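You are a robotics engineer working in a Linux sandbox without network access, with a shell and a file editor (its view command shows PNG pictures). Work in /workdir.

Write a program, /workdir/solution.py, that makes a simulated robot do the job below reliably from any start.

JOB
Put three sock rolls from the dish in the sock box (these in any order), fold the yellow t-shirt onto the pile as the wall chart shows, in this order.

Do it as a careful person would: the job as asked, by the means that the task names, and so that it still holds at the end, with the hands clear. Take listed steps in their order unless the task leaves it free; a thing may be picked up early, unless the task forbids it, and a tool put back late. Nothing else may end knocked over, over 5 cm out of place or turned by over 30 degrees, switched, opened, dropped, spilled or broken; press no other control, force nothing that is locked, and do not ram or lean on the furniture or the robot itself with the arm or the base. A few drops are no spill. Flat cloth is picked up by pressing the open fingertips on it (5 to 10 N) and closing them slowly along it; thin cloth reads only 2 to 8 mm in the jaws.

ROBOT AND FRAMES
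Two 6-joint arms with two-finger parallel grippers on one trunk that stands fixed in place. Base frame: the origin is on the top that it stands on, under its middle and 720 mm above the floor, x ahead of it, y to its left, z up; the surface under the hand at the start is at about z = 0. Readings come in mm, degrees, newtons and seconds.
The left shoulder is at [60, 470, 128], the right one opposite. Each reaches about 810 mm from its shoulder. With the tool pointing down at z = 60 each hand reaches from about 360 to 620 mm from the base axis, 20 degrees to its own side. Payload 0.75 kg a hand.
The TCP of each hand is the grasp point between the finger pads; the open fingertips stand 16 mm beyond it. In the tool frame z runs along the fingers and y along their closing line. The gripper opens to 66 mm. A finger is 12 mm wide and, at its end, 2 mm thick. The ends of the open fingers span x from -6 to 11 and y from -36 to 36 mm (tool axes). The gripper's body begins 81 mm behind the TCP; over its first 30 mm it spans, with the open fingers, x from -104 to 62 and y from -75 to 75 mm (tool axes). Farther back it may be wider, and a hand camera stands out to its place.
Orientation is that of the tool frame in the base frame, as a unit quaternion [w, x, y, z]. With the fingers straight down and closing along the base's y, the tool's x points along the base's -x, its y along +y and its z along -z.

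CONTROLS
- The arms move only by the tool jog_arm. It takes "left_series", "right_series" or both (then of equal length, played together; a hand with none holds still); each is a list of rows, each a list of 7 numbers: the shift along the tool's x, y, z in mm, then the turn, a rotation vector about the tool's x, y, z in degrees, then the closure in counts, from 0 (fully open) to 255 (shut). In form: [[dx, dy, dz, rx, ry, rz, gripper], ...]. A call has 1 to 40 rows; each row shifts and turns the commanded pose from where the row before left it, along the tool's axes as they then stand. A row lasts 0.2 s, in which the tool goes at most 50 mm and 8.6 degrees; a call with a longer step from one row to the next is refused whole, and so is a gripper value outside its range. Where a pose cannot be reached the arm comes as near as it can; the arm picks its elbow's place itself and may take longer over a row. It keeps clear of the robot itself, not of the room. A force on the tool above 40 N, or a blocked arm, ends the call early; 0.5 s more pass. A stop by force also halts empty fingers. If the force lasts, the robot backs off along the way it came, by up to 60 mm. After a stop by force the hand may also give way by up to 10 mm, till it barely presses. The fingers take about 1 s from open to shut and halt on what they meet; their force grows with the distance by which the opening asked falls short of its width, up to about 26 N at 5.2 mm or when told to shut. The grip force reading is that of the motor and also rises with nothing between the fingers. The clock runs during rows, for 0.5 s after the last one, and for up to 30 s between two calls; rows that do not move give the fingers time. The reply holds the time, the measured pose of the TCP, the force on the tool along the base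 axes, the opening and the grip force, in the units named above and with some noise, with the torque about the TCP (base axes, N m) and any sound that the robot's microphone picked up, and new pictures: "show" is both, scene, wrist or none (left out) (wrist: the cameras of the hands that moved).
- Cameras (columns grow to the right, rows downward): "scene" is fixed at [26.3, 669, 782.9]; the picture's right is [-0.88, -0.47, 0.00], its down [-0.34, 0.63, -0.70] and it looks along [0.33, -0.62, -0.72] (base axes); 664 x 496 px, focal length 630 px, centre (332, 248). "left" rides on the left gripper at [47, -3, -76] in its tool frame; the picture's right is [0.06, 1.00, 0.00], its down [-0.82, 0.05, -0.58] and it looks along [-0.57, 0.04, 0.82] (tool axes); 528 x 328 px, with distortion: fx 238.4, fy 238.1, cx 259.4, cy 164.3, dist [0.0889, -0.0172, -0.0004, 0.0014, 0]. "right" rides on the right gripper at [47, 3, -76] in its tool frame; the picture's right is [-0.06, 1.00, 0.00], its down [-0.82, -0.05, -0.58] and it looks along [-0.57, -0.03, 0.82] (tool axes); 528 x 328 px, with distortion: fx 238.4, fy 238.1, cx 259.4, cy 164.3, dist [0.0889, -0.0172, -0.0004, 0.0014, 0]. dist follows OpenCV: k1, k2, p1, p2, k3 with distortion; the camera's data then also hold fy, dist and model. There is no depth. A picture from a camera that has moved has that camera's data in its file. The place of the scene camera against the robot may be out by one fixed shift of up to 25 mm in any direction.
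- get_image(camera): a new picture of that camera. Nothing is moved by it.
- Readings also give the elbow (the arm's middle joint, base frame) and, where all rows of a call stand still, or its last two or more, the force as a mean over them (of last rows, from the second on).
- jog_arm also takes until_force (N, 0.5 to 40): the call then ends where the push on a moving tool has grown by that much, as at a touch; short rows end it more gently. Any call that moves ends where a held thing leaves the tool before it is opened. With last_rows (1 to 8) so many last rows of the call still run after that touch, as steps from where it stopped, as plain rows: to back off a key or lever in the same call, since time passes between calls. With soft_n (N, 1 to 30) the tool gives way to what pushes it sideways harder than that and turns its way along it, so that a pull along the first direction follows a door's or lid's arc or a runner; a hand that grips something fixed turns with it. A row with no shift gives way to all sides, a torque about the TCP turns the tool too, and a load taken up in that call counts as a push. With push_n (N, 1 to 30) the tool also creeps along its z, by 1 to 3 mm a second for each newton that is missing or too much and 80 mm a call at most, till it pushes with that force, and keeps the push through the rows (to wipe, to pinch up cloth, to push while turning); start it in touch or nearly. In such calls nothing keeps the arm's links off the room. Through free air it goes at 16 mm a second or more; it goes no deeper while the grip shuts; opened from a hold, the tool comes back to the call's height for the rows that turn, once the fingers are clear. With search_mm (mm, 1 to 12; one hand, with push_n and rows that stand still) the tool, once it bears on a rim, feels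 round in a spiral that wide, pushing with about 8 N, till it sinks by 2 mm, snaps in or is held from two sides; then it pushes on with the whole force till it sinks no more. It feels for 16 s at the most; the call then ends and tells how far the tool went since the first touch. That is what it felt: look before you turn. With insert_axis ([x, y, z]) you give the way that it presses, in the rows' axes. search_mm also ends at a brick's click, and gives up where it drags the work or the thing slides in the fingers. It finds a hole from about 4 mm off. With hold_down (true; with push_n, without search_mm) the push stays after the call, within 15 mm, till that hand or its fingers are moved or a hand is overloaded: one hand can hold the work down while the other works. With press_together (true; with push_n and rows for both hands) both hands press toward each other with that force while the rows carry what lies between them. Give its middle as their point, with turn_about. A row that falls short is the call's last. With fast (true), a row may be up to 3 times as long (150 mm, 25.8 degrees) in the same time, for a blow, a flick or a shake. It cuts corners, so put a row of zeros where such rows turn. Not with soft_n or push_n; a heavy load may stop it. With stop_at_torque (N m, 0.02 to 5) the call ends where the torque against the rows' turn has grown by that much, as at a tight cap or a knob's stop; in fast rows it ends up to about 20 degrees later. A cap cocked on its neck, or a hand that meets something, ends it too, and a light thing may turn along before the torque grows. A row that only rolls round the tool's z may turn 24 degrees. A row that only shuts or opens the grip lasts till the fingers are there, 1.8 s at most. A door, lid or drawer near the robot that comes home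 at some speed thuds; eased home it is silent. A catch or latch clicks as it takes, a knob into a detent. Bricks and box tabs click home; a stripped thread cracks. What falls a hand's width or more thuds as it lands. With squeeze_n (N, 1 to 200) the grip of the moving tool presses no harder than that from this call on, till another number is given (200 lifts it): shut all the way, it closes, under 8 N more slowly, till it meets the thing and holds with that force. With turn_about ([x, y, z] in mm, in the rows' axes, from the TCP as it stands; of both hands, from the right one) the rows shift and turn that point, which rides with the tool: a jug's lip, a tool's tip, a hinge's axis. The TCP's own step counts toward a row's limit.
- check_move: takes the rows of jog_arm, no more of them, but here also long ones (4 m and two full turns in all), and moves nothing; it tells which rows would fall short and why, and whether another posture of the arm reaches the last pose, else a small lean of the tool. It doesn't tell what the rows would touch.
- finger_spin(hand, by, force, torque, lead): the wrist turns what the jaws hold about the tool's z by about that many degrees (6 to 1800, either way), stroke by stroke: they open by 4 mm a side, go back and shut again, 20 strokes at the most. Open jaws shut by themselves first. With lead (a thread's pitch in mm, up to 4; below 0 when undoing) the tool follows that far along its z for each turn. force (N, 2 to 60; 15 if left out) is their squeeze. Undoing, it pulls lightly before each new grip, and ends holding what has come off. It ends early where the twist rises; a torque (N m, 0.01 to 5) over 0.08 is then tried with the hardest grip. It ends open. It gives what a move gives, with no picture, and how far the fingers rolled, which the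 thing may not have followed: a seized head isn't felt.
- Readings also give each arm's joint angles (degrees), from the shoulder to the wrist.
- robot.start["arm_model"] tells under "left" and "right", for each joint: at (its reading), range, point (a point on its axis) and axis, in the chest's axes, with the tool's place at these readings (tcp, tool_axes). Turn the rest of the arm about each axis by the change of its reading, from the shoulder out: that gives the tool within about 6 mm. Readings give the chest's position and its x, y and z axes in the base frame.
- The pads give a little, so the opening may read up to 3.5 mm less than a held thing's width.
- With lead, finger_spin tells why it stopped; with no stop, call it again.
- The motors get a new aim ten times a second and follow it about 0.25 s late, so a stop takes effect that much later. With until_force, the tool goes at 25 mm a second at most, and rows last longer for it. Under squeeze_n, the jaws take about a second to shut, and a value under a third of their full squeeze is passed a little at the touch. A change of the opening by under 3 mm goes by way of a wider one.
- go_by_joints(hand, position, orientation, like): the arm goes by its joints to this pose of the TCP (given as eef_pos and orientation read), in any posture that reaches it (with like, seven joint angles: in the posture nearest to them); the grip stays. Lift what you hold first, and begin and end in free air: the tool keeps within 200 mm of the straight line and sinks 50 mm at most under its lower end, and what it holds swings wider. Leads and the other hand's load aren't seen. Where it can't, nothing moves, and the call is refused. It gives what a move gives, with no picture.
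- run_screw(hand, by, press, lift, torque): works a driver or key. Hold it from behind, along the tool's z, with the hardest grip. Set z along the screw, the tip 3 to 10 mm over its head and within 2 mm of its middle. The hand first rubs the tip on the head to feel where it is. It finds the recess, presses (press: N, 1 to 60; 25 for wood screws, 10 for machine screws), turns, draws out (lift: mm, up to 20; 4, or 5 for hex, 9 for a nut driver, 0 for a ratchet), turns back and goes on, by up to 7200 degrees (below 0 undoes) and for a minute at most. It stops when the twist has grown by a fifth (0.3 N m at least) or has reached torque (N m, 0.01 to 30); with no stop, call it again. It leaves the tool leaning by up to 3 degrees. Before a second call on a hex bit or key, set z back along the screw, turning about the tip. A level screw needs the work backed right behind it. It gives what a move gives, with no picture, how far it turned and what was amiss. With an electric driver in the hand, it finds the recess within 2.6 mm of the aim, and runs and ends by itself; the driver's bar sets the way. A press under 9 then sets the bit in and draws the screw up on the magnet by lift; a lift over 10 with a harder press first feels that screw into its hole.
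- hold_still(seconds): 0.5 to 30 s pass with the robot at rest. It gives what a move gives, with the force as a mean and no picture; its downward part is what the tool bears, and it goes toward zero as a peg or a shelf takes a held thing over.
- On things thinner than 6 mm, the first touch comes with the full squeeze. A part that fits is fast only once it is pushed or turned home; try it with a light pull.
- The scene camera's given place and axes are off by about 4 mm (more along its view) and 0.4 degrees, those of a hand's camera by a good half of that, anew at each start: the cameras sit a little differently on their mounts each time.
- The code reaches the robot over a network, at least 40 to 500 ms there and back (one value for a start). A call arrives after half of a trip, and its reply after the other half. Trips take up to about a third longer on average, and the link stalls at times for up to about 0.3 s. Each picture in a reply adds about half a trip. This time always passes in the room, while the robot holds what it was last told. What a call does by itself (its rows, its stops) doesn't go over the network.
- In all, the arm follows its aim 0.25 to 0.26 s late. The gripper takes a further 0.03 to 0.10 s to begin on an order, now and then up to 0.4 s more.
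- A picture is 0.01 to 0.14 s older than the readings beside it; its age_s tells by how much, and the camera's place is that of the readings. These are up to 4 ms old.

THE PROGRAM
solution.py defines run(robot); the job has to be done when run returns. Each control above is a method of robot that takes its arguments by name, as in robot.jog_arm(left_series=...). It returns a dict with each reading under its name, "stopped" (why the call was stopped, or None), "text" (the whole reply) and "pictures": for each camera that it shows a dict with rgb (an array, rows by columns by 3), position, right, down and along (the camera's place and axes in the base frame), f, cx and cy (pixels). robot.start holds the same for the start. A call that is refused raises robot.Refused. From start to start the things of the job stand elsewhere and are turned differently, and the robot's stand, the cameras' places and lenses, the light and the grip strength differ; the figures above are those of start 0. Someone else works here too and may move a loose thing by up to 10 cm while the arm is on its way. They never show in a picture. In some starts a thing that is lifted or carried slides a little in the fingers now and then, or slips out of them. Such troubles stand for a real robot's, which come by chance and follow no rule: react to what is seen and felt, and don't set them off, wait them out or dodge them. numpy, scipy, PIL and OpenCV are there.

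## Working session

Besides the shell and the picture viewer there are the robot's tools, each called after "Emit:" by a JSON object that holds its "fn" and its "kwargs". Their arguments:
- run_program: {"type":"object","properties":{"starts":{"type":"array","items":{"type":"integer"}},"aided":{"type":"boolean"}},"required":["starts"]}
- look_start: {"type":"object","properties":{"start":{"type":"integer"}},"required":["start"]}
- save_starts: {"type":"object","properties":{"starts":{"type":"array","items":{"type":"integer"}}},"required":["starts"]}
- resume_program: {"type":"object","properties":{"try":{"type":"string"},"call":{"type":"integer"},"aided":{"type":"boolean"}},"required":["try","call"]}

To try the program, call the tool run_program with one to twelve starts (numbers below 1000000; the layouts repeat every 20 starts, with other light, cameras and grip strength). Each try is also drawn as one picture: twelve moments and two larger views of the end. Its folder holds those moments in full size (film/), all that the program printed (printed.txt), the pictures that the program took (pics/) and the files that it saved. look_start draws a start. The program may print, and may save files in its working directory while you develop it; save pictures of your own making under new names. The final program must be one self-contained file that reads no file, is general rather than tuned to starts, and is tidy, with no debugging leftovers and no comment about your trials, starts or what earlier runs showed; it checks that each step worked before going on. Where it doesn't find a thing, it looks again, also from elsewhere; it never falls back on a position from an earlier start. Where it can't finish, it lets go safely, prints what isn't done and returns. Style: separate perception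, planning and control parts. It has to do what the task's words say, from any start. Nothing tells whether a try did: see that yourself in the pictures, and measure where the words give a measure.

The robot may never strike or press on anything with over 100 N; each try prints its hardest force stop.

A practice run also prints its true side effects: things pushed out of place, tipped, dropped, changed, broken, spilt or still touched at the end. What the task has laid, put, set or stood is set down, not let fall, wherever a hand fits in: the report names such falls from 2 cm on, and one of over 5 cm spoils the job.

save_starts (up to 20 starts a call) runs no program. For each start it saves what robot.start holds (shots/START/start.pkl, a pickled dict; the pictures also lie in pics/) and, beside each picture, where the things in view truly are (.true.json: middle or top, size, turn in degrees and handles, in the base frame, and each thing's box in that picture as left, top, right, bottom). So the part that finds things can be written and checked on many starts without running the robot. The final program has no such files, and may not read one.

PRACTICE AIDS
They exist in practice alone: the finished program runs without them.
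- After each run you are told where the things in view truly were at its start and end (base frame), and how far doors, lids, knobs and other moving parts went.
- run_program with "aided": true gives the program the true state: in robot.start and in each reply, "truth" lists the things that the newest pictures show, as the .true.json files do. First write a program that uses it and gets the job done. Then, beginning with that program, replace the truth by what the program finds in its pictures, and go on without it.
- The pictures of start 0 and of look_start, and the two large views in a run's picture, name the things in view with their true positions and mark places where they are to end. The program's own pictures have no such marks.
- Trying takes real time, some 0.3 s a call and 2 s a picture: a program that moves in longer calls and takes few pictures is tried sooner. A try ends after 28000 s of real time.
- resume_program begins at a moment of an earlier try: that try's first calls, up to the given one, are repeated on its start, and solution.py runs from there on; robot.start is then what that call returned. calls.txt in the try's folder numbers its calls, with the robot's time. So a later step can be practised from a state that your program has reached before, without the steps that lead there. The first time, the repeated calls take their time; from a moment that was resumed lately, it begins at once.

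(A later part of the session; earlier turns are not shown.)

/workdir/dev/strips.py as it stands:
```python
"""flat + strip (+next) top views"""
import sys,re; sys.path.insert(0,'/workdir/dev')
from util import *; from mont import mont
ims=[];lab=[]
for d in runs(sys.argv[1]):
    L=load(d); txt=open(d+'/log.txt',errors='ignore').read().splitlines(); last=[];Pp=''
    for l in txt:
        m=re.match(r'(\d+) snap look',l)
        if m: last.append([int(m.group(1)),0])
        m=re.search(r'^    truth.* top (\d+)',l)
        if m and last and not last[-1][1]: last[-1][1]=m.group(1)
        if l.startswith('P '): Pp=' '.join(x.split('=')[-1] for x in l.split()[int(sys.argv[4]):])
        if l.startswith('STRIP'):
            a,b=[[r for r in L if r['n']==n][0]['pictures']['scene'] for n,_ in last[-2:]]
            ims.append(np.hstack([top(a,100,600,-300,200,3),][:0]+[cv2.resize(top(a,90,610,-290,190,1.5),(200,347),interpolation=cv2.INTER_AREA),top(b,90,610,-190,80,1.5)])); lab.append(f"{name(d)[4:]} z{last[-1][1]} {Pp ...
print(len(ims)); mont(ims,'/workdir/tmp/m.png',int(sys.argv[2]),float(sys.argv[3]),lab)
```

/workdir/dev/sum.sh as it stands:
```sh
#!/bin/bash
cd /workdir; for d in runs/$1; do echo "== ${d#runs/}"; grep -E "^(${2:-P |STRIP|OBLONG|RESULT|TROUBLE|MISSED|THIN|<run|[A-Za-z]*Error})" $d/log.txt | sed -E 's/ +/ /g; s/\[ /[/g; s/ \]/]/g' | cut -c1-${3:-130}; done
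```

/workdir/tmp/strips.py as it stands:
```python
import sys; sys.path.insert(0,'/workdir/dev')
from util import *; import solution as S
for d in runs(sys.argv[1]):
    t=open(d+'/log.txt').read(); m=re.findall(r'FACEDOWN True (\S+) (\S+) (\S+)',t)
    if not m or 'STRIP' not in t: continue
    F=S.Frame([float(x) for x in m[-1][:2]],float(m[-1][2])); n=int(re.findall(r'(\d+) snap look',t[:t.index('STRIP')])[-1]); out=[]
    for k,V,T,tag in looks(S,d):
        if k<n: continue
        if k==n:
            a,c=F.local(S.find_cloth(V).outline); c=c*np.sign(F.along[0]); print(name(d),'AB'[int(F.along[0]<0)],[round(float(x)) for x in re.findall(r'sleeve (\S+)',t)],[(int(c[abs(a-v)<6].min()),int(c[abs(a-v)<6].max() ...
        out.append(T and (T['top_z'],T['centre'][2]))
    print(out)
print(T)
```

Emit:
{"fn": "run_program", "kwargs": {"starts": [242,265,280,307,328,341,370,383,404,434,455,477], "aided": true}}

```text
start 242: the program ran to its end; ended at 331 s after 165 calls; force stops 0; side effects: none; picture: runs/020_start242/film.png
truly, at the start (base frame, mm): sock roll middle [430.0, 243.0, 22.0], turned -92.0 degrees; sock box top [285.0, 340.0, 4.0], turned -90.0 degrees; sock roll middle [442.0, 314.0, 22.0], turned -99.0 degrees; sock roll middle [454.0, 385.0, 22.0], turned -106.0 degrees; small yellow t-shirt middle [282.0, -69.0, 32.0], its own corners (two of the hem, then the upper outer ends) [[361.0, -65.0, 1.0], [289.0, -73.0, 1.0], [233.0, 29.0, 1.0], [337.0, -146.0, 1.0]], the middle of its top edge [198.0, -47.0, 5.0], 20% lying open; folded pink t-shirt middle [282.0, -434.0, 31.0], turned -93.0 degrees; folded blue t-shirt middle [287.0, -448.0, 10.0], turned -97.0 degrees; sock box middle [285.0, 340.0, 28.0], turned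 -90.0 degrees; dish middle [442.0, 314.0, 8.0], turned -99.0 degrees
truly, at the end (base frame, mm): sock roll middle [430.0, 243.0, 22.0], turned -92.0 degrees; sock box top [285.0, 340.0, 4.0], turned -90.0 degrees; sock roll middle [442.0, 314.0, 22.0], turned -99.0 degrees; sock roll middle [454.0, 385.0, 22.0], turned -106.0 degrees; small yellow t-shirt middle [281.0, -69.0, 13.0], its own corners (two of the hem, then the upper outer ends) [[371.0, 33.0, 8.0], [387.0, -74.0, 21.0], [273.0, -107.0, 12.0], [322.0, -100.0, 18.0]], the middle of its top edge [377.0, -63.0, 8.0], 27% lying open; folded pink t-shirt middle [282.0, -434.0, 31.0], turned -93.0 degrees; folded blue t-shirt middle [287.0, -448.0, 10.0], turned -97.0 degrees

start 265: the program ran to its end; ended at 484 s after 236 calls; force stops 0; side effects: none; picture: runs/020_start265/film.png
truly, at the start (base frame, mm): sock roll middle [448.0, 243.0, 22.0], turned -82.0 degrees; sock box top [274.0, 333.0, 4.0], turned -86.0 degrees; sock roll middle [447.0, 315.0, 22.0], turned -89.0 degrees; sock roll middle [446.0, 387.0, 22.0], turned -96.0 degrees; small yellow t-shirt middle [282.0, -69.0, 32.0], its own corners (two of the hem, then the upper outer ends) [[361.0, -65.0, 1.0], [289.0, -73.0, 1.0], [233.0, 29.0, 1.0], [337.0, -146.0, 1.0]], the middle of its top edge [198.0, -47.0, 5.0], 20% lying open; folded pink t-shirt middle [374.0, -440.0, 31.0], turned -91.0 degrees; folded blue t-shirt middle [384.0, -450.0, 10.0], turned -94.0 degrees; sock box middle [274.0, 333.0, 28.0], turned -86.0 degrees; dish middle [447.0, 315.0, 8.0], turned -89.0 degrees
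truly, at the end (base frame, mm): sock roll middle [448.0, 243.0, 22.0], turned -82.0 degrees; sock box top [274.0, 333.0, 4.0], turned -86.0 degrees; sock roll middle [447.0, 315.0, 22.0], turned -89.0 degrees; sock roll middle [446.0, 387.0, 22.0], turned -96.0 degrees; small yellow t-shirt middle [462.0, -42.0, 12.0], its own corners (two of the hem, then the upper outer ends) [[320.0, -13.0, 2.0], [306.0, -141.0, 2.0], [580.0, -192.0, 8.0], [531.0, 29.0, 33.0]], the middle of its top edge [580.0, 58.0, 16.0], 50% lying open

start 280: the program ran to its end; ended at 410 s after 203 calls; force stops 0; side effects: none; picture: runs/020_start280/film.png
truly, at the start (base frame, mm): sock roll middle [462.0, 398.0, 22.0], turned -106.0 degrees; sock box top [284.0, 294.0, 4.0], turned -88.0 degrees; sock roll middle [439.0, 255.0, 22.0], turned -92.0 degrees; sock roll middle [451.0, 327.0, 22.0], turned -99.0 degrees; small yellow t-shirt middle [288.0, -51.0, 32.0], its own corners (two of the hem, then the upper outer ends) [[209.0, -55.0, 1.0], [281.0, -47.0, 1.0], [337.0, -149.0, 1.0], [233.0, 26.0, 1.0]], the middle of its top edge [372.0, -73.0, 5.0], 21% lying open; folded pink t-shirt middle [382.0, -460.0, 31.0], turned -102.0 degrees; folded blue t-shirt middle [389.0, -473.0, 10.0], turned -105.0 degrees; dish middle [451.0, 327.0, 8.0], turned -99.0 degrees; sock box middle [284.0, 294.0, 28.0], turned -88.0 degrees
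truly, at the end (base frame, mm): sock roll middle [462.0, 398.0, 22.0], turned -106.0 degrees; sock box top [284.0, 294.0, 4.0], turned -88.0 degrees; sock roll middle [439.0, 255.0, 22.0], turned -92.0 degrees; sock roll middle [451.0, 327.0, 22.0], turned -99.0 degrees; small yellow t-shirt middle [365.0, -457.0, 54.0], its own corners (two of the hem, then the upper outer ends) [[492.0, -388.0, 49.0], [444.0, -530.0, 47.0], [339.0, -476.0, 58.0], [379.0, -499.0, 56.0]], the middle of its top edge [465.0, -477.0, 43.0], 28% lying open; folded pink t-shirt middle [382.0, -461.0, 31.0], turned -102.0 degrees; folded blue t-shirt middle [389.0, -473.0, 10.0], turned -105.0 degrees

start 307: the program ran to its end; ended at 485 s after 245 calls; force stops 0; side effects: none; picture: runs/020_start307/film.png
truly, at the start (base frame, mm): sock roll middle [454.0, 394.0, 22.0], turned -107.0 degrees; sock box top [270.0, 338.0, 4.0], turned -93.0 degrees; sock roll middle [430.0, 252.0, 22.0], turned -93.0 degrees; sock roll middle [442.0, 323.0, 22.0], turned -100.0 degrees; small yellow t-shirt middle [282.0, -69.0, 32.0], its own corners (two of the hem, then the upper outer ends) [[361.0, -65.0, 1.0], [289.0, -73.0, 1.0], [233.0, 29.0, 1.0], [337.0, -146.0, 1.0]], the middle of its top edge [198.0, -47.0, 5.0], 20% lying open; folded pink t-shirt middle [382.0, -448.0, 31.0], turned -102.0 degrees; folded blue t-shirt middle [390.0, -461.0, 10.0], turned -105.0 degrees; sock box middle [270.0, 338.0, 28.0], turned -93.0 degrees; dish middle [442.0, 323.0, 8.0], turned -100.0 degrees
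truly, at the end (base frame, mm): sock roll middle [454.0, 394.0, 22.0], turned -107.0 degrees; sock box top [270.0, 338.0, 4.0], turned -93.0 degrees; sock roll middle [430.0, 252.0, 22.0], turned -93.0 degrees; sock roll middle [442.0, 323.0, 22.0], turned -100.0 degrees; small yellow t-shirt middle [334.0, -58.0, 11.0], its own corners (two of the hem, then the upper outer ends) [[169.0, -175.0, 5.0], [467.0, -156.0, 2.0], [517.0, -13.0, 3.0], [206.0, -20.0, 19.0]], the middle of its top edge [330.0, 54.0, 2.0], 48% lying open

start 328: the program ran to its end; ended at 279 s after 152 calls; force stops 0; side effects: tee pile was pushed out of place; picture: runs/020_start328/film.png
truly, at the start (base frame, mm): sock roll middle [463.0, 388.0, 22.0], turned -100.0 degrees; sock box top [278.0, 325.0, 4.0], turned -92.0 degrees; sock roll middle [460.0, 317.0, 22.0], turned -93.0 degrees; sock roll middle [456.0, 245.0, 22.0], turned -86.0 degrees; small yellow t-shirt middle [282.0, -69.0, 32.0], its own corners (two of the hem, then the upper outer ends) [[361.0, -65.0, 1.0], [289.0, -73.0, 1.0], [233.0, 29.0, 1.0], [337.0, -146.0, 1.0]], the middle of its top edge [198.0, -47.0, 5.0], 20% lying open; folded pink t-shirt middle [397.0, -453.0, 31.0], turned -113.0 degrees; folded blue t-shirt middle [402.0, -460.0, 10.0], turned -116.0 degrees; sock box middle [278.0, 325.0, 28.0], turned -92.0 degrees; dish middle [460.0, 317.0, 8.0], turned -93.0 degrees
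truly, at the end (base frame, mm): sock roll middle [463.0, 388.0, 22.0], turned -100.0 degrees; sock box top [278.0, 325.0, 4.0], turned -92.0 degrees; sock roll middle [460.0, 317.0, 22.0], turned -93.0 degrees; sock roll middle [456.0, 245.0, 22.0], turned -86.0 degrees; small yellow t-shirt middle [292.0, -527.0, 22.0], its own corners (two of the hem, then the upper outer ends) [[308.0, -413.0, 16.0], [329.0, -469.0, 39.0], [309.0, -558.0, 7.0], [258.0, -516.0, 10.0]], the middle of its top edge [334.0, -453.0, 22.0], 22% lying open; folded blue t-shirt middle [455.0, -525.0, 10.0], turned -84.0 degrees; folded pink t-shirt middle [481.0, -544.0, 31.0], turned -73.0 degrees

start 341: the program ran to its end; ended at 584 s after 289 calls; force stops 0; side effects: none; picture: runs/020_start341/film.png
truly, at the start (base frame, mm): sock roll middle [456.0, 254.0, 22.0], turned -73.0 degrees; sock box top [271.0, 333.0, 4.0], turned -93.0 degrees; sock roll middle [432.0, 396.0, 22.0], turned -87.0 degrees; sock roll middle [444.0, 325.0, 22.0], turned -80.0 degrees; small yellow t-shirt middle [288.0, -51.0, 32.0], its own corners (two of the hem, then the upper outer ends) [[209.0, -55.0, 1.0], [281.0, -47.0, 1.0], [337.0, -149.0, 1.0], [233.0, 26.0, 1.0]], the middle of its top edge [372.0, -73.0, 5.0], 21% lying open; folded pink t-shirt middle [399.0, -445.0, 31.0], turned -72.0 degrees; folded blue t-shirt middle [412.0, -445.0, 10.0], turned -75.0 degrees; sock box middle [271.0, 333.0, 28.0], turned -93.0 degrees; dish middle [444.0, 325.0, 8.0], turned -80.0 degrees
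truly, at the end (base frame, mm): sock roll middle [456.0, 254.0, 22.0], turned -73.0 degrees; sock box top [271.0, 333.0, 4.0], turned -93.0 degrees; sock roll middle [432.0, 396.0, 22.0], turned -87.0 degrees; sock roll middle [444.0, 325.0, 22.0], turned -80.0 degrees; small yellow t-shirt middle [390.0, -448.0, 56.0], its own corners (two of the hem, then the upper outer ends) [[472.0, -381.0, 50.0], [483.0, -461.0, 52.0], [392.0, -496.0, 54.0], [377.0, -430.0, 46.0]], the middle of its top edge [493.0, -422.0, 43.0], 28% lying open; folded pink t-shirt middle [399.0, -445.0, 31.0], turned -72.0 degrees; folded blue t-shirt middle [412.0, -445.0, 10.0], turned -75.0 degrees

start 370: the program ran to its end; ended at 349 s after 173 calls; force stops 0; side effects: none; picture: runs/020_start370/film.png
truly, at the start (base frame, mm): sock roll middle [444.0, 334.0, 22.0], turned -102.0 degrees; sock box top [285.0, 340.0, 4.0], turned -90.0 degrees; sock roll middle [430.0, 263.0, 22.0], turned -95.0 degrees; sock roll middle [459.0, 404.0, 22.0], turned -109.0 degrees; small yellow t-shirt middle [282.0, -69.0, 32.0], its own corners (two of the hem, then the upper outer ends) [[361.0, -65.0, 1.0], [289.0, -73.0, 1.0], [233.0, 29.0, 1.0], [337.0, -146.0, 1.0]], the middle of its top edge [198.0, -47.0, 5.0], 20% lying open; folded pink t-shirt middle [352.0, -449.0, 31.0], turned -71.0 degrees; folded blue t-shirt middle [365.0, -450.0, 10.0], turned -74.0 degrees; sock box middle [285.0, 340.0, 28.0], turned -90.0 degrees; dish middle [444.0, 334.0, 8.0], turned -102.0 degrees
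truly, at the end (base frame, mm): sock roll middle [444.0, 334.0, 22.0], turned -102.0 degrees; sock box top [285.0, 340.0, 4.0], turned -90.0 degrees; sock roll middle [430.0, 263.0, 22.0], turned -95.0 degrees; sock roll middle [459.0, 404.0, 22.0], turned -109.0 degrees; small yellow t-shirt middle [278.0, -77.0, 13.0], its own corners (two of the hem, then the upper outer ends) [[362.0, -4.0, 12.0], [379.0, -133.0, 20.0], [271.0, -135.0, 15.0], [236.0, -7.0, 9.0]], the middle of its top edge [383.0, -53.0, 2.0], 29% lying open; folded pink t-shirt middle [352.0, -449.0, 31.0], turned -71.0 degrees; folded blue t-shirt middle [365.0, -450.0, 10.0], turned -74.0 degrees

start 383: the program ran to its end; ended at 427 s after 197 calls; force stops 0; side effects: none; picture: runs/020_start383/film.png
truly, at the start (base frame, mm): sock roll middle [466.0, 246.0, 22.0], turned -82.0 degrees; sock box top [277.0, 336.0, 4.0], turned -96.0 degrees; sock roll middle [463.0, 390.0, 22.0], turned -96.0 degrees; sock roll middle [464.0, 318.0, 22.0], turned -89.0 degrees; small yellow t-shirt middle [288.0, -51.0, 32.0], its own corners (two of the hem, then the upper outer ends) [[209.0, -55.0, 1.0], [281.0, -47.0, 1.0], [337.0, -149.0, 1.0], [233.0, 26.0, 1.0]], the middle of its top edge [372.0, -73.0, 5.0], 21% lying open; folded pink t-shirt middle [420.0, -439.0, 31.0], turned -95.0 degrees; folded blue t-shirt middle [430.0, -453.0, 10.0], turned -98.0 degrees; sock box middle [277.0, 336.0, 28.0], turned -96.0 degrees; dish middle [464.0, 318.0, 8.0], turned -89.0 degrees
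truly, at the end (base frame, mm): sock roll middle [466.0, 246.0, 22.0], turned -82.0 degrees; sock box top [277.0, 336.0, 4.0], turned -96.0 degrees; sock roll middle [463.0, 390.0, 22.0], turned -96.0 degrees; sock roll middle [464.0, 318.0, 22.0], turned -89.0 degrees; small yellow t-shirt middle [411.0, -439.0, 53.0], its own corners (two of the hem, then the upper outer ends) [[532.0, -359.0, 52.0], [510.0, -488.0, 51.0], [396.0, -494.0, 53.0], [423.0, -478.0, 68.0]], the middle of its top edge [516.0, -442.0, 48.0], 29% lying open; folded pink t-shirt middle [420.0, -439.0, 31.0], turned -95.0 degrees; folded blue t-shirt middle [430.0, -453.0, 10.0], turned -98.0 degrees

start 404: the program ran to its end; ended at 481 s after 236 calls; force stops 0; side effects: none; picture: runs/020_start404/film.png
truly, at the start (base frame, mm): sock roll middle [455.0, 398.0, 22.0], turned -90.0 degrees; sock box top [272.0, 305.0, 4.0], turned -75.0 degrees; sock roll middle [464.0, 327.0, 22.0], turned -83.0 degrees; sock roll middle [473.0, 256.0, 22.0], turned -76.0 degrees; small yellow t-shirt middle [288.0, -51.0, 32.0], its own corners (two of the hem, then the upper outer ends) [[209.0, -55.0, 1.0], [281.0, -47.0, 1.0], [337.0, -149.0, 1.0], [233.0, 26.0, 1.0]], the middle of its top edge [372.0, -73.0, 5.0], 21% lying open; folded pink t-shirt middle [357.0, -435.0, 31.0], turned -104.0 degrees; folded blue t-shirt middle [365.0, -447.0, 10.0], turned -107.0 degrees; sock box middle [272.0, 305.0, 28.0], turned -75.0 degrees; dish middle [464.0, 327.0, 8.0], turned -83.0 degrees
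truly, at the end (base frame, mm): sock roll middle [455.0, 398.0, 22.0], turned -90.0 degrees; sock box top [272.0, 305.0, 4.0], turned -75.0 degrees; sock roll middle [464.0, 327.0, 22.0], turned -83.0 degrees; sock roll middle [473.0, 256.0, 22.0], turned -76.0 degrees; small yellow t-shirt middle [504.0, -80.0, 14.0], its own corners (two of the hem, then the upper outer ends) [[552.0, 143.0, 2.0], [515.0, 122.0, 12.0], [384.0, -128.0, 1.0], [535.0, -141.0, 1.0]], the middle of its top edge [563.0, -242.0, 14.0], 38% lying open

start 434: the program ran to its end; ended at 291 s after 158 calls; force stops 0; side effects: none; picture: runs/020_start434/film.png
truly, at the start (base frame, mm): sock roll middle [450.0, 327.0, 22.0], turned -97.0 degrees; sock box top [289.0, 328.0, 4.0], turned -91.0 degrees; sock roll middle [442.0, 255.0, 22.0], turned -90.0 degrees; sock roll middle [459.0, 398.0, 22.0], turned -104.0 degrees; small yellow t-shirt middle [282.0, -69.0, 32.0], its own corners (two of the hem, then the upper outer ends) [[361.0, -65.0, 1.0], [289.0, -73.0, 1.0], [233.0, 29.0, 1.0], [337.0, -146.0, 1.0]], the middle of its top edge [198.0, -47.0, 5.0], 20% lying open; folded pink t-shirt middle [402.0, -434.0, 31.0], turned -121.0 degrees; folded blue t-shirt middle [405.0, -442.0, 10.0], turned -123.0 degrees; sock box middle [289.0, 328.0, 28.0], turned -91.0 degrees; dish middle [450.0, 327.0, 8.0], turned -97.0 degrees
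truly, at the end (base frame, mm): sock roll middle [450.0, 327.0, 22.0], turned -97.0 degrees; sock box top [289.0, 328.0, 4.0], turned -91.0 degrees; sock roll middle [442.0, 255.0, 22.0], turned -90.0 degrees; sock roll middle [459.0, 398.0, 22.0], turned -104.0 degrees; small yellow t-shirt middle [399.0, -65.0, 12.0], its own corners (two of the hem, then the upper outer ends) [[515.0, -43.0, 25.0], [490.0, -138.0, 20.0], [357.0, -101.0, 14.0], [398.0, -44.0, 5.0]], the middle of its top edge [498.0, -91.0, 8.0], 28% lying open; folded pink t-shirt middle [402.0, -434.0, 31.0], turned -121.0 degrees; folded blue t-shirt middle [405.0, -442.0, 10.0], turned -123.0 degrees

start 455: the program ran to its end; ended at 503 s after 222 calls; force stops 0; side effects: none; picture: runs/020_start455/film.png
truly, at the start (base frame, mm): sock roll middle [452.0, 256.0, 22.0], turned -85.0 degrees; sock box top [284.0, 330.0, 4.0], turned -97.0 degrees; sock roll middle [457.0, 400.0, 22.0], turned -99.0 degrees; sock roll middle [454.0, 328.0, 22.0], turned -92.0 degrees; small yellow t-shirt middle [282.0, -69.0, 32.0], its own corners (two of the hem, then the upper outer ends) [[361.0, -65.0, 1.0], [289.0, -73.0, 1.0], [233.0, 29.0, 1.0], [337.0, -146.0, 1.0]], the middle of its top edge [198.0, -47.0, 5.0], 20% lying open; folded pink t-shirt middle [295.0, -441.0, 31.0], turned -68.0 degrees; sock box middle [284.0, 330.0, 28.0], turned -97.0 degrees; folded blue t-shirt middle [308.0, -444.0, 10.0], turned -70.0 degrees; dish middle [454.0, 328.0, 8.0], turned -92.0 degrees
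truly, at the end (base frame, mm): sock roll middle [452.0, 256.0, 22.0], turned -85.0 degrees; sock box top [284.0, 330.0, 4.0], turned -97.0 degrees; sock roll middle [457.0, 400.0, 22.0], turned -99.0 degrees; sock roll middle [454.0, 328.0, 22.0], turned -92.0 degrees; small yellow t-shirt middle [422.0, -105.0, 8.0], its own corners (two of the hem, then the upper outer ends) [[558.0, 98.0, 2.0], [289.0, 112.0, 2.0], [222.0, -198.0, 9.0], [584.0, -156.0, 1.0]], the middle of its top edge [464.0, -259.0, 2.0], 79% lying open

start 477: the program ran to its end; ended at 476 s after 220 calls; force stops 0; side effects: none; picture: runs/020_start477/film.png
truly, at the start (base frame, mm): sock roll middle [446.0, 257.0, 22.0], turned -89.0 degrees; sock box top [273.0, 311.0, 4.0], turned -99.0 degrees; sock roll middle [453.0, 329.0, 22.0], turned -96.0 degrees; sock roll middle [461.0, 400.0, 22.0], turned -103.0 degrees; small yellow t-shirt middle [282.0, -69.0, 32.0], its own corners (two of the hem, then the upper outer ends) [[361.0, -65.0, 1.0], [289.0, -73.0, 1.0], [233.0, 29.0, 1.0], [337.0, -146.0, 1.0]], the middle of its top edge [198.0, -47.0, 5.0], 20% lying open; folded pink t-shirt middle [410.0, -452.0, 31.0], turned -105.0 degrees; folded blue t-shirt middle [417.0, -463.0, 10.0], turned -108.0 degrees; sock box middle [273.0, 311.0, 28.0], turned -99.0 degrees; dish middle [453.0, 329.0, 8.0], turned -96.0 degrees
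truly, at the end (base frame, mm): sock roll middle [446.0, 257.0, 22.0], turned -89.0 degrees; sock box top [273.0, 311.0, 4.0], turned -99.0 degrees; sock roll middle [453.0, 329.0, 22.0], turned -96.0 degrees; sock roll middle [461.0, 400.0, 22.0], turned -103.0 degrees; small yellow t-shirt middle [458.0, -42.0, 15.0], its own corners (two of the hem, then the upper outer ends) [[528.0, 101.0, 2.0], [484.0, -10.0, 1.0], [344.0, -49.0, 9.0], [562.0, -186.0, 9.0]], the middle of its top edge [345.0, -157.0, 2.0], 41% lying open
```

```bash
cd /workdir && dev/sum.sh '020*' '^P |STRIP|PACKET|SCOOP|RESULT|TROUBLE|MISSED|SNAG|GRIP' 700; python3 dev/strips.py '020*' 6 1 2
```

```text
== 020_start242
P 0 roll=95 sa=315 low=1 v=25
STRIP [425.7 173.8 9.2]
GRIP [2.2, 3.4]
PACKET 0 [204.1 180. 4.7 100.9 38.7 29.8 2.6 -16.]
SCOOP 4.7
SCOOP 5.0
SCOOP 5.6
TROUBLE the folded shirt could not be gripped
== 020_start265
P 0 roll=120 sa=315 low=1 v=25
STRIP [431.1 174. 9.9]
GRIP [3.8, 3.8]
PACKET 0 [210.2 189.3 10. 98. 43.6 30.1 3.1 4.]
SCOOP 7.5
PACKET 42.0 [198.5 199.4 9.6 98.7 41.1 30. 2.8 -2.]
RESULT [-0.5 0.2 1.3]
== 020_start280
P 0 roll=95 sa=340 low=1 v=25
STRIP [429.5 183.2 12.3]
GRIP [2.9, 3.8]
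PACKET 0 [208.9 198.8 15.8 96.8 39.9 27.3 2.7 8.]
SCOOP 4.3
SCOOP 6.4
PACKET 42.0 [201. 208.2 11.6 93.1 34.6 26. 2.9 -2.]
RESULT [-3.9 -3.6 4.7]
== 020_start307
P 0 roll=120 sa=340 low=1 v=25
STRIP [426.9 175.3 10.2]
GRIP [2.9, 3.4]
PACKET 0 [208.6 181.4 14.1 97.9 31.7 22.6 2.4 4.]
SCOOP 3.4
SCOOP 6.1
PACKET 42.0 [187.6 198.5 12.5 93.2 49.7 31.9 2.7 -8.]
RESULT [-4.8 -3.3 3.6]
== 020_start328
P 0 roll=95 sa=315 low=0 v=25
STRIP [424.9 184.1 10.6]
GRIP [3.1, 2.7]
PACKET 0 [204.4 189.4 6. 99. 35.2 27.5 2.9 -4.]
SCOOP 6.2
TROUBLE out of reach
== 020_start341
P 0 roll=120 sa=315 low=0 v=25
STRIP [428.7 174. 8.]
GRIP [2.9, 3.0]
PACKET 0 [207.6 180.5 11.1 98.4 39.9 26.3 2.7 -10.]
SCOOP 4.9
SCOOP 7.2
PACKET 42.0 [206.9 186.1 14.9 96.7 39.7 26.4 3. -14.]
RESULT [3.5 1.4 1.5]
== 020_start370
P 0 roll=95 sa=340 low=0 v=25
STRIP [434.2 185.3 9.]
MISSED ['right']
GRIP [4.2, 4.9]
PACKET 0 [206.7 197.4 8.7 98.8 47.9 28.9 2.3 0.]
SCOOP 2.3
SCOOP 3.8
SCOOP 5.3
TROUBLE the folded shirt could not be gripped
== 020_start383
P 0 roll=120 sa=340 low=0 v=25
STRIP [433.1 190.7 14.4]
GRIP [3.6, 2.0]
PACKET 0 [208.6 196.3 7.3 99.2 35.3 25.3 2.6 0.]
SCOOP 6.4
PACKET 42.0 [205.1 195.8 8.5 98.4 37.8 26. 3.4 -8.]
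RESULT [2.5 3.3 2.8]
== 020_start404
P 0 roll=95 sa=315 low=0 v=25
STRIP [432.1 183.9 13.6]
GRIP [3.6, 2.2]
PACKET 0 [213.5 191.6 5.5 98.8 38. 26.8 2.6 0.]
SCOOP 6.0
PACKET 42.0 [212.2 196.1 5.1 94.7 42. 28.1 2.3 -10.]
RESULT [2. -1.6 2.7]
== 020_start434
P 0 roll=120 sa=315 low=1 v=25
STRIP [432.1 182. 9.7]
GRIP [2.2, 3.6]
PACKET 0 [206.1 190.7 2.8 100.6 33.8 27.1 2.8 6.]
SCOOP 3.2
SCOOP 3.4
SCOOP 4.2
TROUBLE the folded shirt could not be gripped
== 020_start455
P 0 roll=95 sa=340 low=0 v=25
STRIP [431.2 177.2 10.7]
GRIP [3.8, 3.2]
PACKET 0 [211.5 183.3 9.7 97.6 35.8 25.7 2.1 -4.]
SCOOP 9.3
PACKET 42.0 [207. 191.1 10.5 97.5 41.1 25.8 3.2 -8.]
RESULT [4.1 -3.2 1.7]
== 020_start477
P 0 roll=120 sa=340 low=1 v=25
STRIP [426. 174.8 10.8]
GRIP [4.0, 3.5]
PACKET 0 [204.5 183.9 5.4 99.6 45.4 29.2 2.9 -2.]
SCOOP 6.2
PACKET 42.0 [200.5 190.2 8.2 94.2 43.9 30.5 1.9 -6.]
RESULT [0.2 -3.5 3.]
12
```

View /workdir/tmp/m.png

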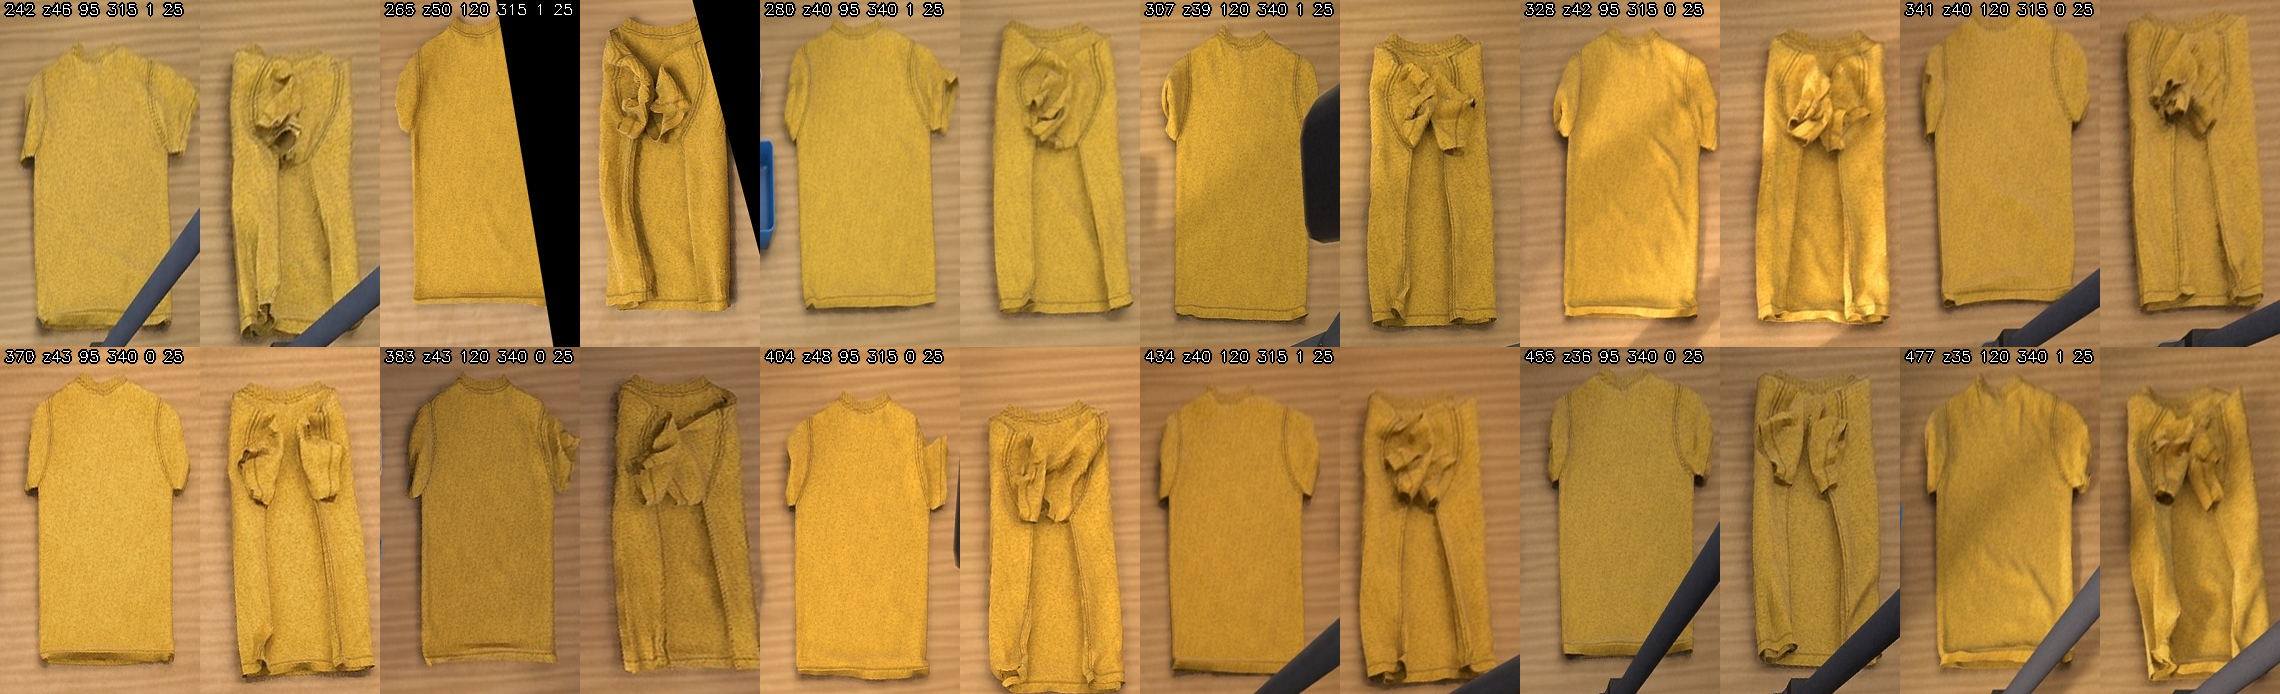

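```bash
cd /workdir && cat dev/show.py dev/relief.py; grep -n "" runs/020_start328/log.txt | tail -42 | cut -c1-220
```

```text
"""show.py runs cols scale cam:tagregex[:slice] ... ; top/topl/topr rectified table; pile(l/r) rectified pile; crop/cropp scene crops"""
import sys,re; sys.path.insert(0,'/workdir/dev')
from util import *; from mont import mont
ims=[];lab=[]
for d in runs(sys.argv[1]):
  L=load(d); out=[]
  for a in sys.argv[4:]:
    c,t,*sl=a.split(':',2); k={'top':'scene','topl':'left','topr':'right','crop':'scene','cropp':'scene','pile':'right','zoomp':'scene'}.get(c,c)
    R=[r for r in L if re.search(t,f"{r['n']} {r['tag']}") and k in r['pictures']]
    if sl: R=eval(f'R[{sl[0]}]')
    for r in R:
        p=fixed(r,k)
        pile=np.array([t for t in truth0(d) if 'pink' in t['name']][0]['centre'])
        if c.startswith('top'): im=top(p,50,680,-330,250,1.5)
        elif c=='pile': im=top(p,pile[0]-175,pile[0]+175,pile[1]-165,pile[1]+165,1,45)
        elif c in('crop','cropp','zoomp'):
            C=[330,-50,60] if c=='crop' else pile+[0,50,70] if c=='cropp' else pile+[0,0,15]; u,v=project(p,C); s=p['f']/np.linalg.norm(p['position']-C)*{'crop':620,'cropp':560,'zoomp':340}[c]/528
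            im=cv2.warpAffine(p['rgb'][...,::-1],np.array([[s,0,u-264*s],[0,s,v-190*s]]),(528,380),flags=cv2.INTER_CUBIC|cv2.WARP_INVERSE_MAP)
        else: im=p['rgb'][...,::-1].copy()
        out.append((r['n'],len(out),im,f"{name(d)[3:]} {r['n']} {r['tag'].replace('snap ','')[-22:]}"))
  for o in sorted(out,key=lambda o:o[:2]): ims.append(o[2]); lab.append(o[3])
print(len(ims)); mont(ims,'/workdir/tmp/m.png',int(sys.argv[2]),float(sys.argv[3]),lab)
import sys; sys.path.insert(0,'/workdir/dev')
from util import *; from mont import mont
import solution as S
def relief(views,F,z0,ha=150,hc=140):
    spots=np.stack(np.meshgrid(np.arange(ha,-ha,-1.5),np.arange(hc,-hc,-1.5),indexing='ij'),-1); pts=F.place(spots); zs=np.arange(z0-50*(z0>0)-4,z0+70,2.)
    ims=[]
    for v in views:
        g=np.log(v.rgb.astype(np.float32)+6); t=g[...,:2].mean(2); ims.append(np.dstack([cv2.GaussianBlur(t,(0,0),.7)-cv2.GaussianBlur(t,(0,0),3),~S.grown(v.robot_parts(),4)]))
    C=[]
    for z in zs:
        s=[v.sample(im,pts+z*S.UP) for v,im in zip(views,ims)]; num=den=1e-7
        for i,j in S.combinations(range(len(s)),2):
            w=(s[i][...,1]*s[j][...,1]>.99); a,b=[np.tanh(x[...,0]/.03) for x in(s[i],s[j])]; num=num+w*(a-b)**2; den=den+w*(a*a+b*b)
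        C.append(cv2.GaussianBlur(num.astype(np.float32),(0,0),3.5)/cv2.GaussianBlur(den.astype(np.float32),(0,0),3.5))
    C=np.array(C); from scipy.ndimage import gaussian_filter,median_filter
    C=C+gaussian_filter(C,(2,8,8)); Z=median_filter(zs[C.argmin(0)],7)
    v=views[-1]; Zs=cv2.GaussianBlur(Z,(0,0),1.5); ye=S.colour_at(v,'yellow',pts+(z0+20)*S.UP)>0
    return Z-z0,v.sample(v.rgb[...,::-1],pts+(z0+20)*S.UP).astype(np.uint8),ye
def paint(Z,ye):
    im=cv2.applyColorMap(np.clip(Z/55*255,0,255).astype(np.uint8),cv2.COLORMAP_JET); im[~ye]//=3; return im
if __name__=='__main__':
  ims=[];lab=[]
  for d in runs(sys.argv[1]):
    L=load(d); A=arms_of(S,d); R=[r for r in L if re.search('(stereo|inspect) img',r['tag'])]
    for k in range(0,len(R)-2,3):
        T=[t for r in R[k:k+3] for t in r.get('truth') or [] if 'yellow' in t['name']][-1]; z0=42*(T['centre'][1]<-350)
        pk=[t for t in truth0(d) if 'pink' in t['name']][0]
        Z,rgb,ye=relief([view(S,r,'right',A['right']) for r in R[k:k+3]],S.Frame(pk['centre'] if z0 else T['centre'],pk['yaw']+90),z0)
        core=~S.grown(~ye,5); 
        if z0: cv2.rectangle(rgb,(int(93-63),int(100-76)),(int(93+63),int(100+76)),(255,0,255),1)
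        ims+=[rgb,paint(Z,ye)]; lab+=[name(d)[3:],f"T{T['top_z']-z0:.0f} max{Z[core].max():.0f} med{np.median(Z[core]):.0f}"]
  mont(ims,'/workdir/tmp/m.png',int(sys.argv[2]),float(sys.argv[3]),lab)
155:121 fold_in_half r7 t207.2 real1079  | l [163   0  32] e[ 4 -2  0] F[0 1 1] w3.1 | r [ 165 -129   28] e[ 3 -2 -4] F[0 2 4] w2.7
156:122 fold_in_half.withdraw r9 t210.0 real1098  | l [124   2  97] e[ 3  0 -5] F[ 0 -2 -3] w29.6 | r [ 126 -128   97] e[ 1 -1 -5] F[-1  0 -5] w29.7
157:123 fold_in_half.look r33 t217.3 real1105  | l [207 226 621] e[0 1 1] F[ -4   1 -10] w63.7 | r [ 205 -224  617] e[-2  2 -3] F[-3  0 -6] w63.7
158:124 fold_in_half.look img  
159:125 fold_in_half.look img  
160:126 snap look  
161:    truth [[138, -106, 18], [138, -13, 18], [253, -45, 10], [253, -104, 10], [136, -73, 17]] top 40.0 c [238.0, -67.0, 14.0]
162:OBLONG [230.2 -59.3] [-177.5  213.2  191.3   12.3  -10.7]
163:127 find_pile r10 t220.9 real1111  | l [207 227 621] e[0 1 1] F[-3  0 -8] w63.7 | r [ 418 -395  435] e[-2 -1 -2] F[0 0 2] w63.7
164:128 find_pile img  
165:129 find_pile r4 t222.7 real1114  | l [207 227 621] e[0 1 1] F[-3  0 -7] w63.7 | r [ 453 -406  338] e[-2  0 -1] F[6 1 4] w63.7
166:130 find_pile img  
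167:pile [ 405.5 -446.2    0. ] 161.69423069633785 (np.float64(203.24586750849323), np.float64(179.23400744574926))
168:131 approach.settle r40 t231.7 real1122  | l [207 227 621] e[1 1 1] F[-1  0 -2] w63.7 | r [ 230 -107  117] e[ 0 -3 -5] F[-2 -5  0] w63.7
169:132 approach.settle r3 t232.9 real1123  | l [207 227 621] e[1 1 1] F[-1 -1 -3] w63.7 | r [232 -62  69] e[ 2 -3 -6] F[-2 -6  0] w63.7
170:133 line_up.slide r38 t241.3 real1204  | l [208 227 621] e[1 1 1] F[-1  0 -2] w63.7 | r [278 -70  81] e[-2  0  1] F[ 0  0 -4] w66.0
171:134 slide.look r22 t246.4 real1209  | l [208 227 621] e[1 1 1] F[ 0  0 -2] w63.7 | r [ 201 -222  622] e[-6  4  2] F[-1  2 -5] w66.0
172:135 slide.look img  
173:136 slide.look img  
174:137 snap look  
175:    truth [[358, -9, 17], [381, -96, 17], [258, -99, 7], [248, -40, 10], [370, -45, 15]] top 35.0 c [270.0, -74.0, 13.0]
176:OBLONG [280.9 -66. ] [ 17.9 205.8 190.1   6.8 -25.5]
177:138 inspect r12 t250.3 real1215  | l [208 227 621] e[1 1 1] F[-1  0 -1] w63.7 | r [274 -25 306] e[-5  2  0] F[0 0 5] w66.0
178:139 inspect img  
179:140 inspect r3 t251.8 real1217  | l [208 227 621] e[1 1 1] F[-2  0 -2] w63.7 | r [270  46 284] e[-4  2 -1] F[ -5 -10  -7] w66.0
180:141 inspect img  
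181:142 inspect r3 t253.3 real1219  | l [208 226 621] e[1 1 1] F[ 0  0 -2] w63.7 | r [274  -5 302] e[-4  2  0] F[5 8 5] w66.0
182:143 inspect img  
183:OBLONG [278.2 -64.6] [ 17.4 204.4 189.4   6.  -12.9]
184:PACKET 0 [204.4 189.4   6.   99.   35.2  27.5   2.9  -4. ]
185:144 approach.settle r18 t258.1 real1225  | l [208 227 621] e[1 1 0] F[ 0 -1  0] w63.7 | r [ 298 -157   57] e[-3  1  2] F[0 1 3] w43.7
186:145 scoop.settle r4 t259.6 real1226  | l [208 227 621] e[1 1 0] F[0 1 0] w63.7 | r [ 300 -152   27] e[1 0 1] F[0 0 2] w43.7
187:146 stack.scoop r6 t261.4 real1242  | l [208 227 621] e[2 1 0] F[ 0  0 -1] w63.7 | r [ 298 -146   11] e[0 1 3] F[ 1 -3 13] w43.3
188:147 stack.scoop r8 t269.9 real1321  | l [208 227 621] e[2 1 0] F[-1  0 -1] w63.7 | r [ 298 -145    6] e[0 3 3] F[-1  0 10] w6.7
189:148 stack r3 t271.2 real1336  | l [208 227 621] e[2 1 0] F[0 0 0] w63.7 | r [ 298 -146   18] e[ 1  0 -2] F[ 4  3 -2] w6.2
190:SCOOP 6.2
191:149 stack r38 t275.9 real1406  | l [208 226 621] e[2 1 0] F[-1  0  0] w63.7 | r [ 355 -555   49] e[ -79 -186  -19] F[ 2  2 -1] w6.1
192:TROUBLE out of reach
193:150 recover r3 t277.2 real1419  | l [209 226 621] e[2 1 0] F[-2  0 -1] w63.7 | r [ 359 -556   46] e[ 4 -2  6] F[-5  1  0] w6.1
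194:151 recover.let_go r6 t279.1 real1436  | l [209 226 621] e[2 1 0] F[0 0 0] w63.7 | r [ 356 -555  116] e[ 1 -1  6] F[-2 -1 -4] w22.4
195:152 snap end  
196:    truth [[308, -413, 16], [329, -469, 39], [309, -558, 7], [258, -516, 10], [334, -453, 22]] top 70.0 c [292.0, -527.0, 22.0]
```

```bash
cd /workdir && python3 dev/relief.py '020*' 8 1.2 | tail -3
```

```text
(no output)
```

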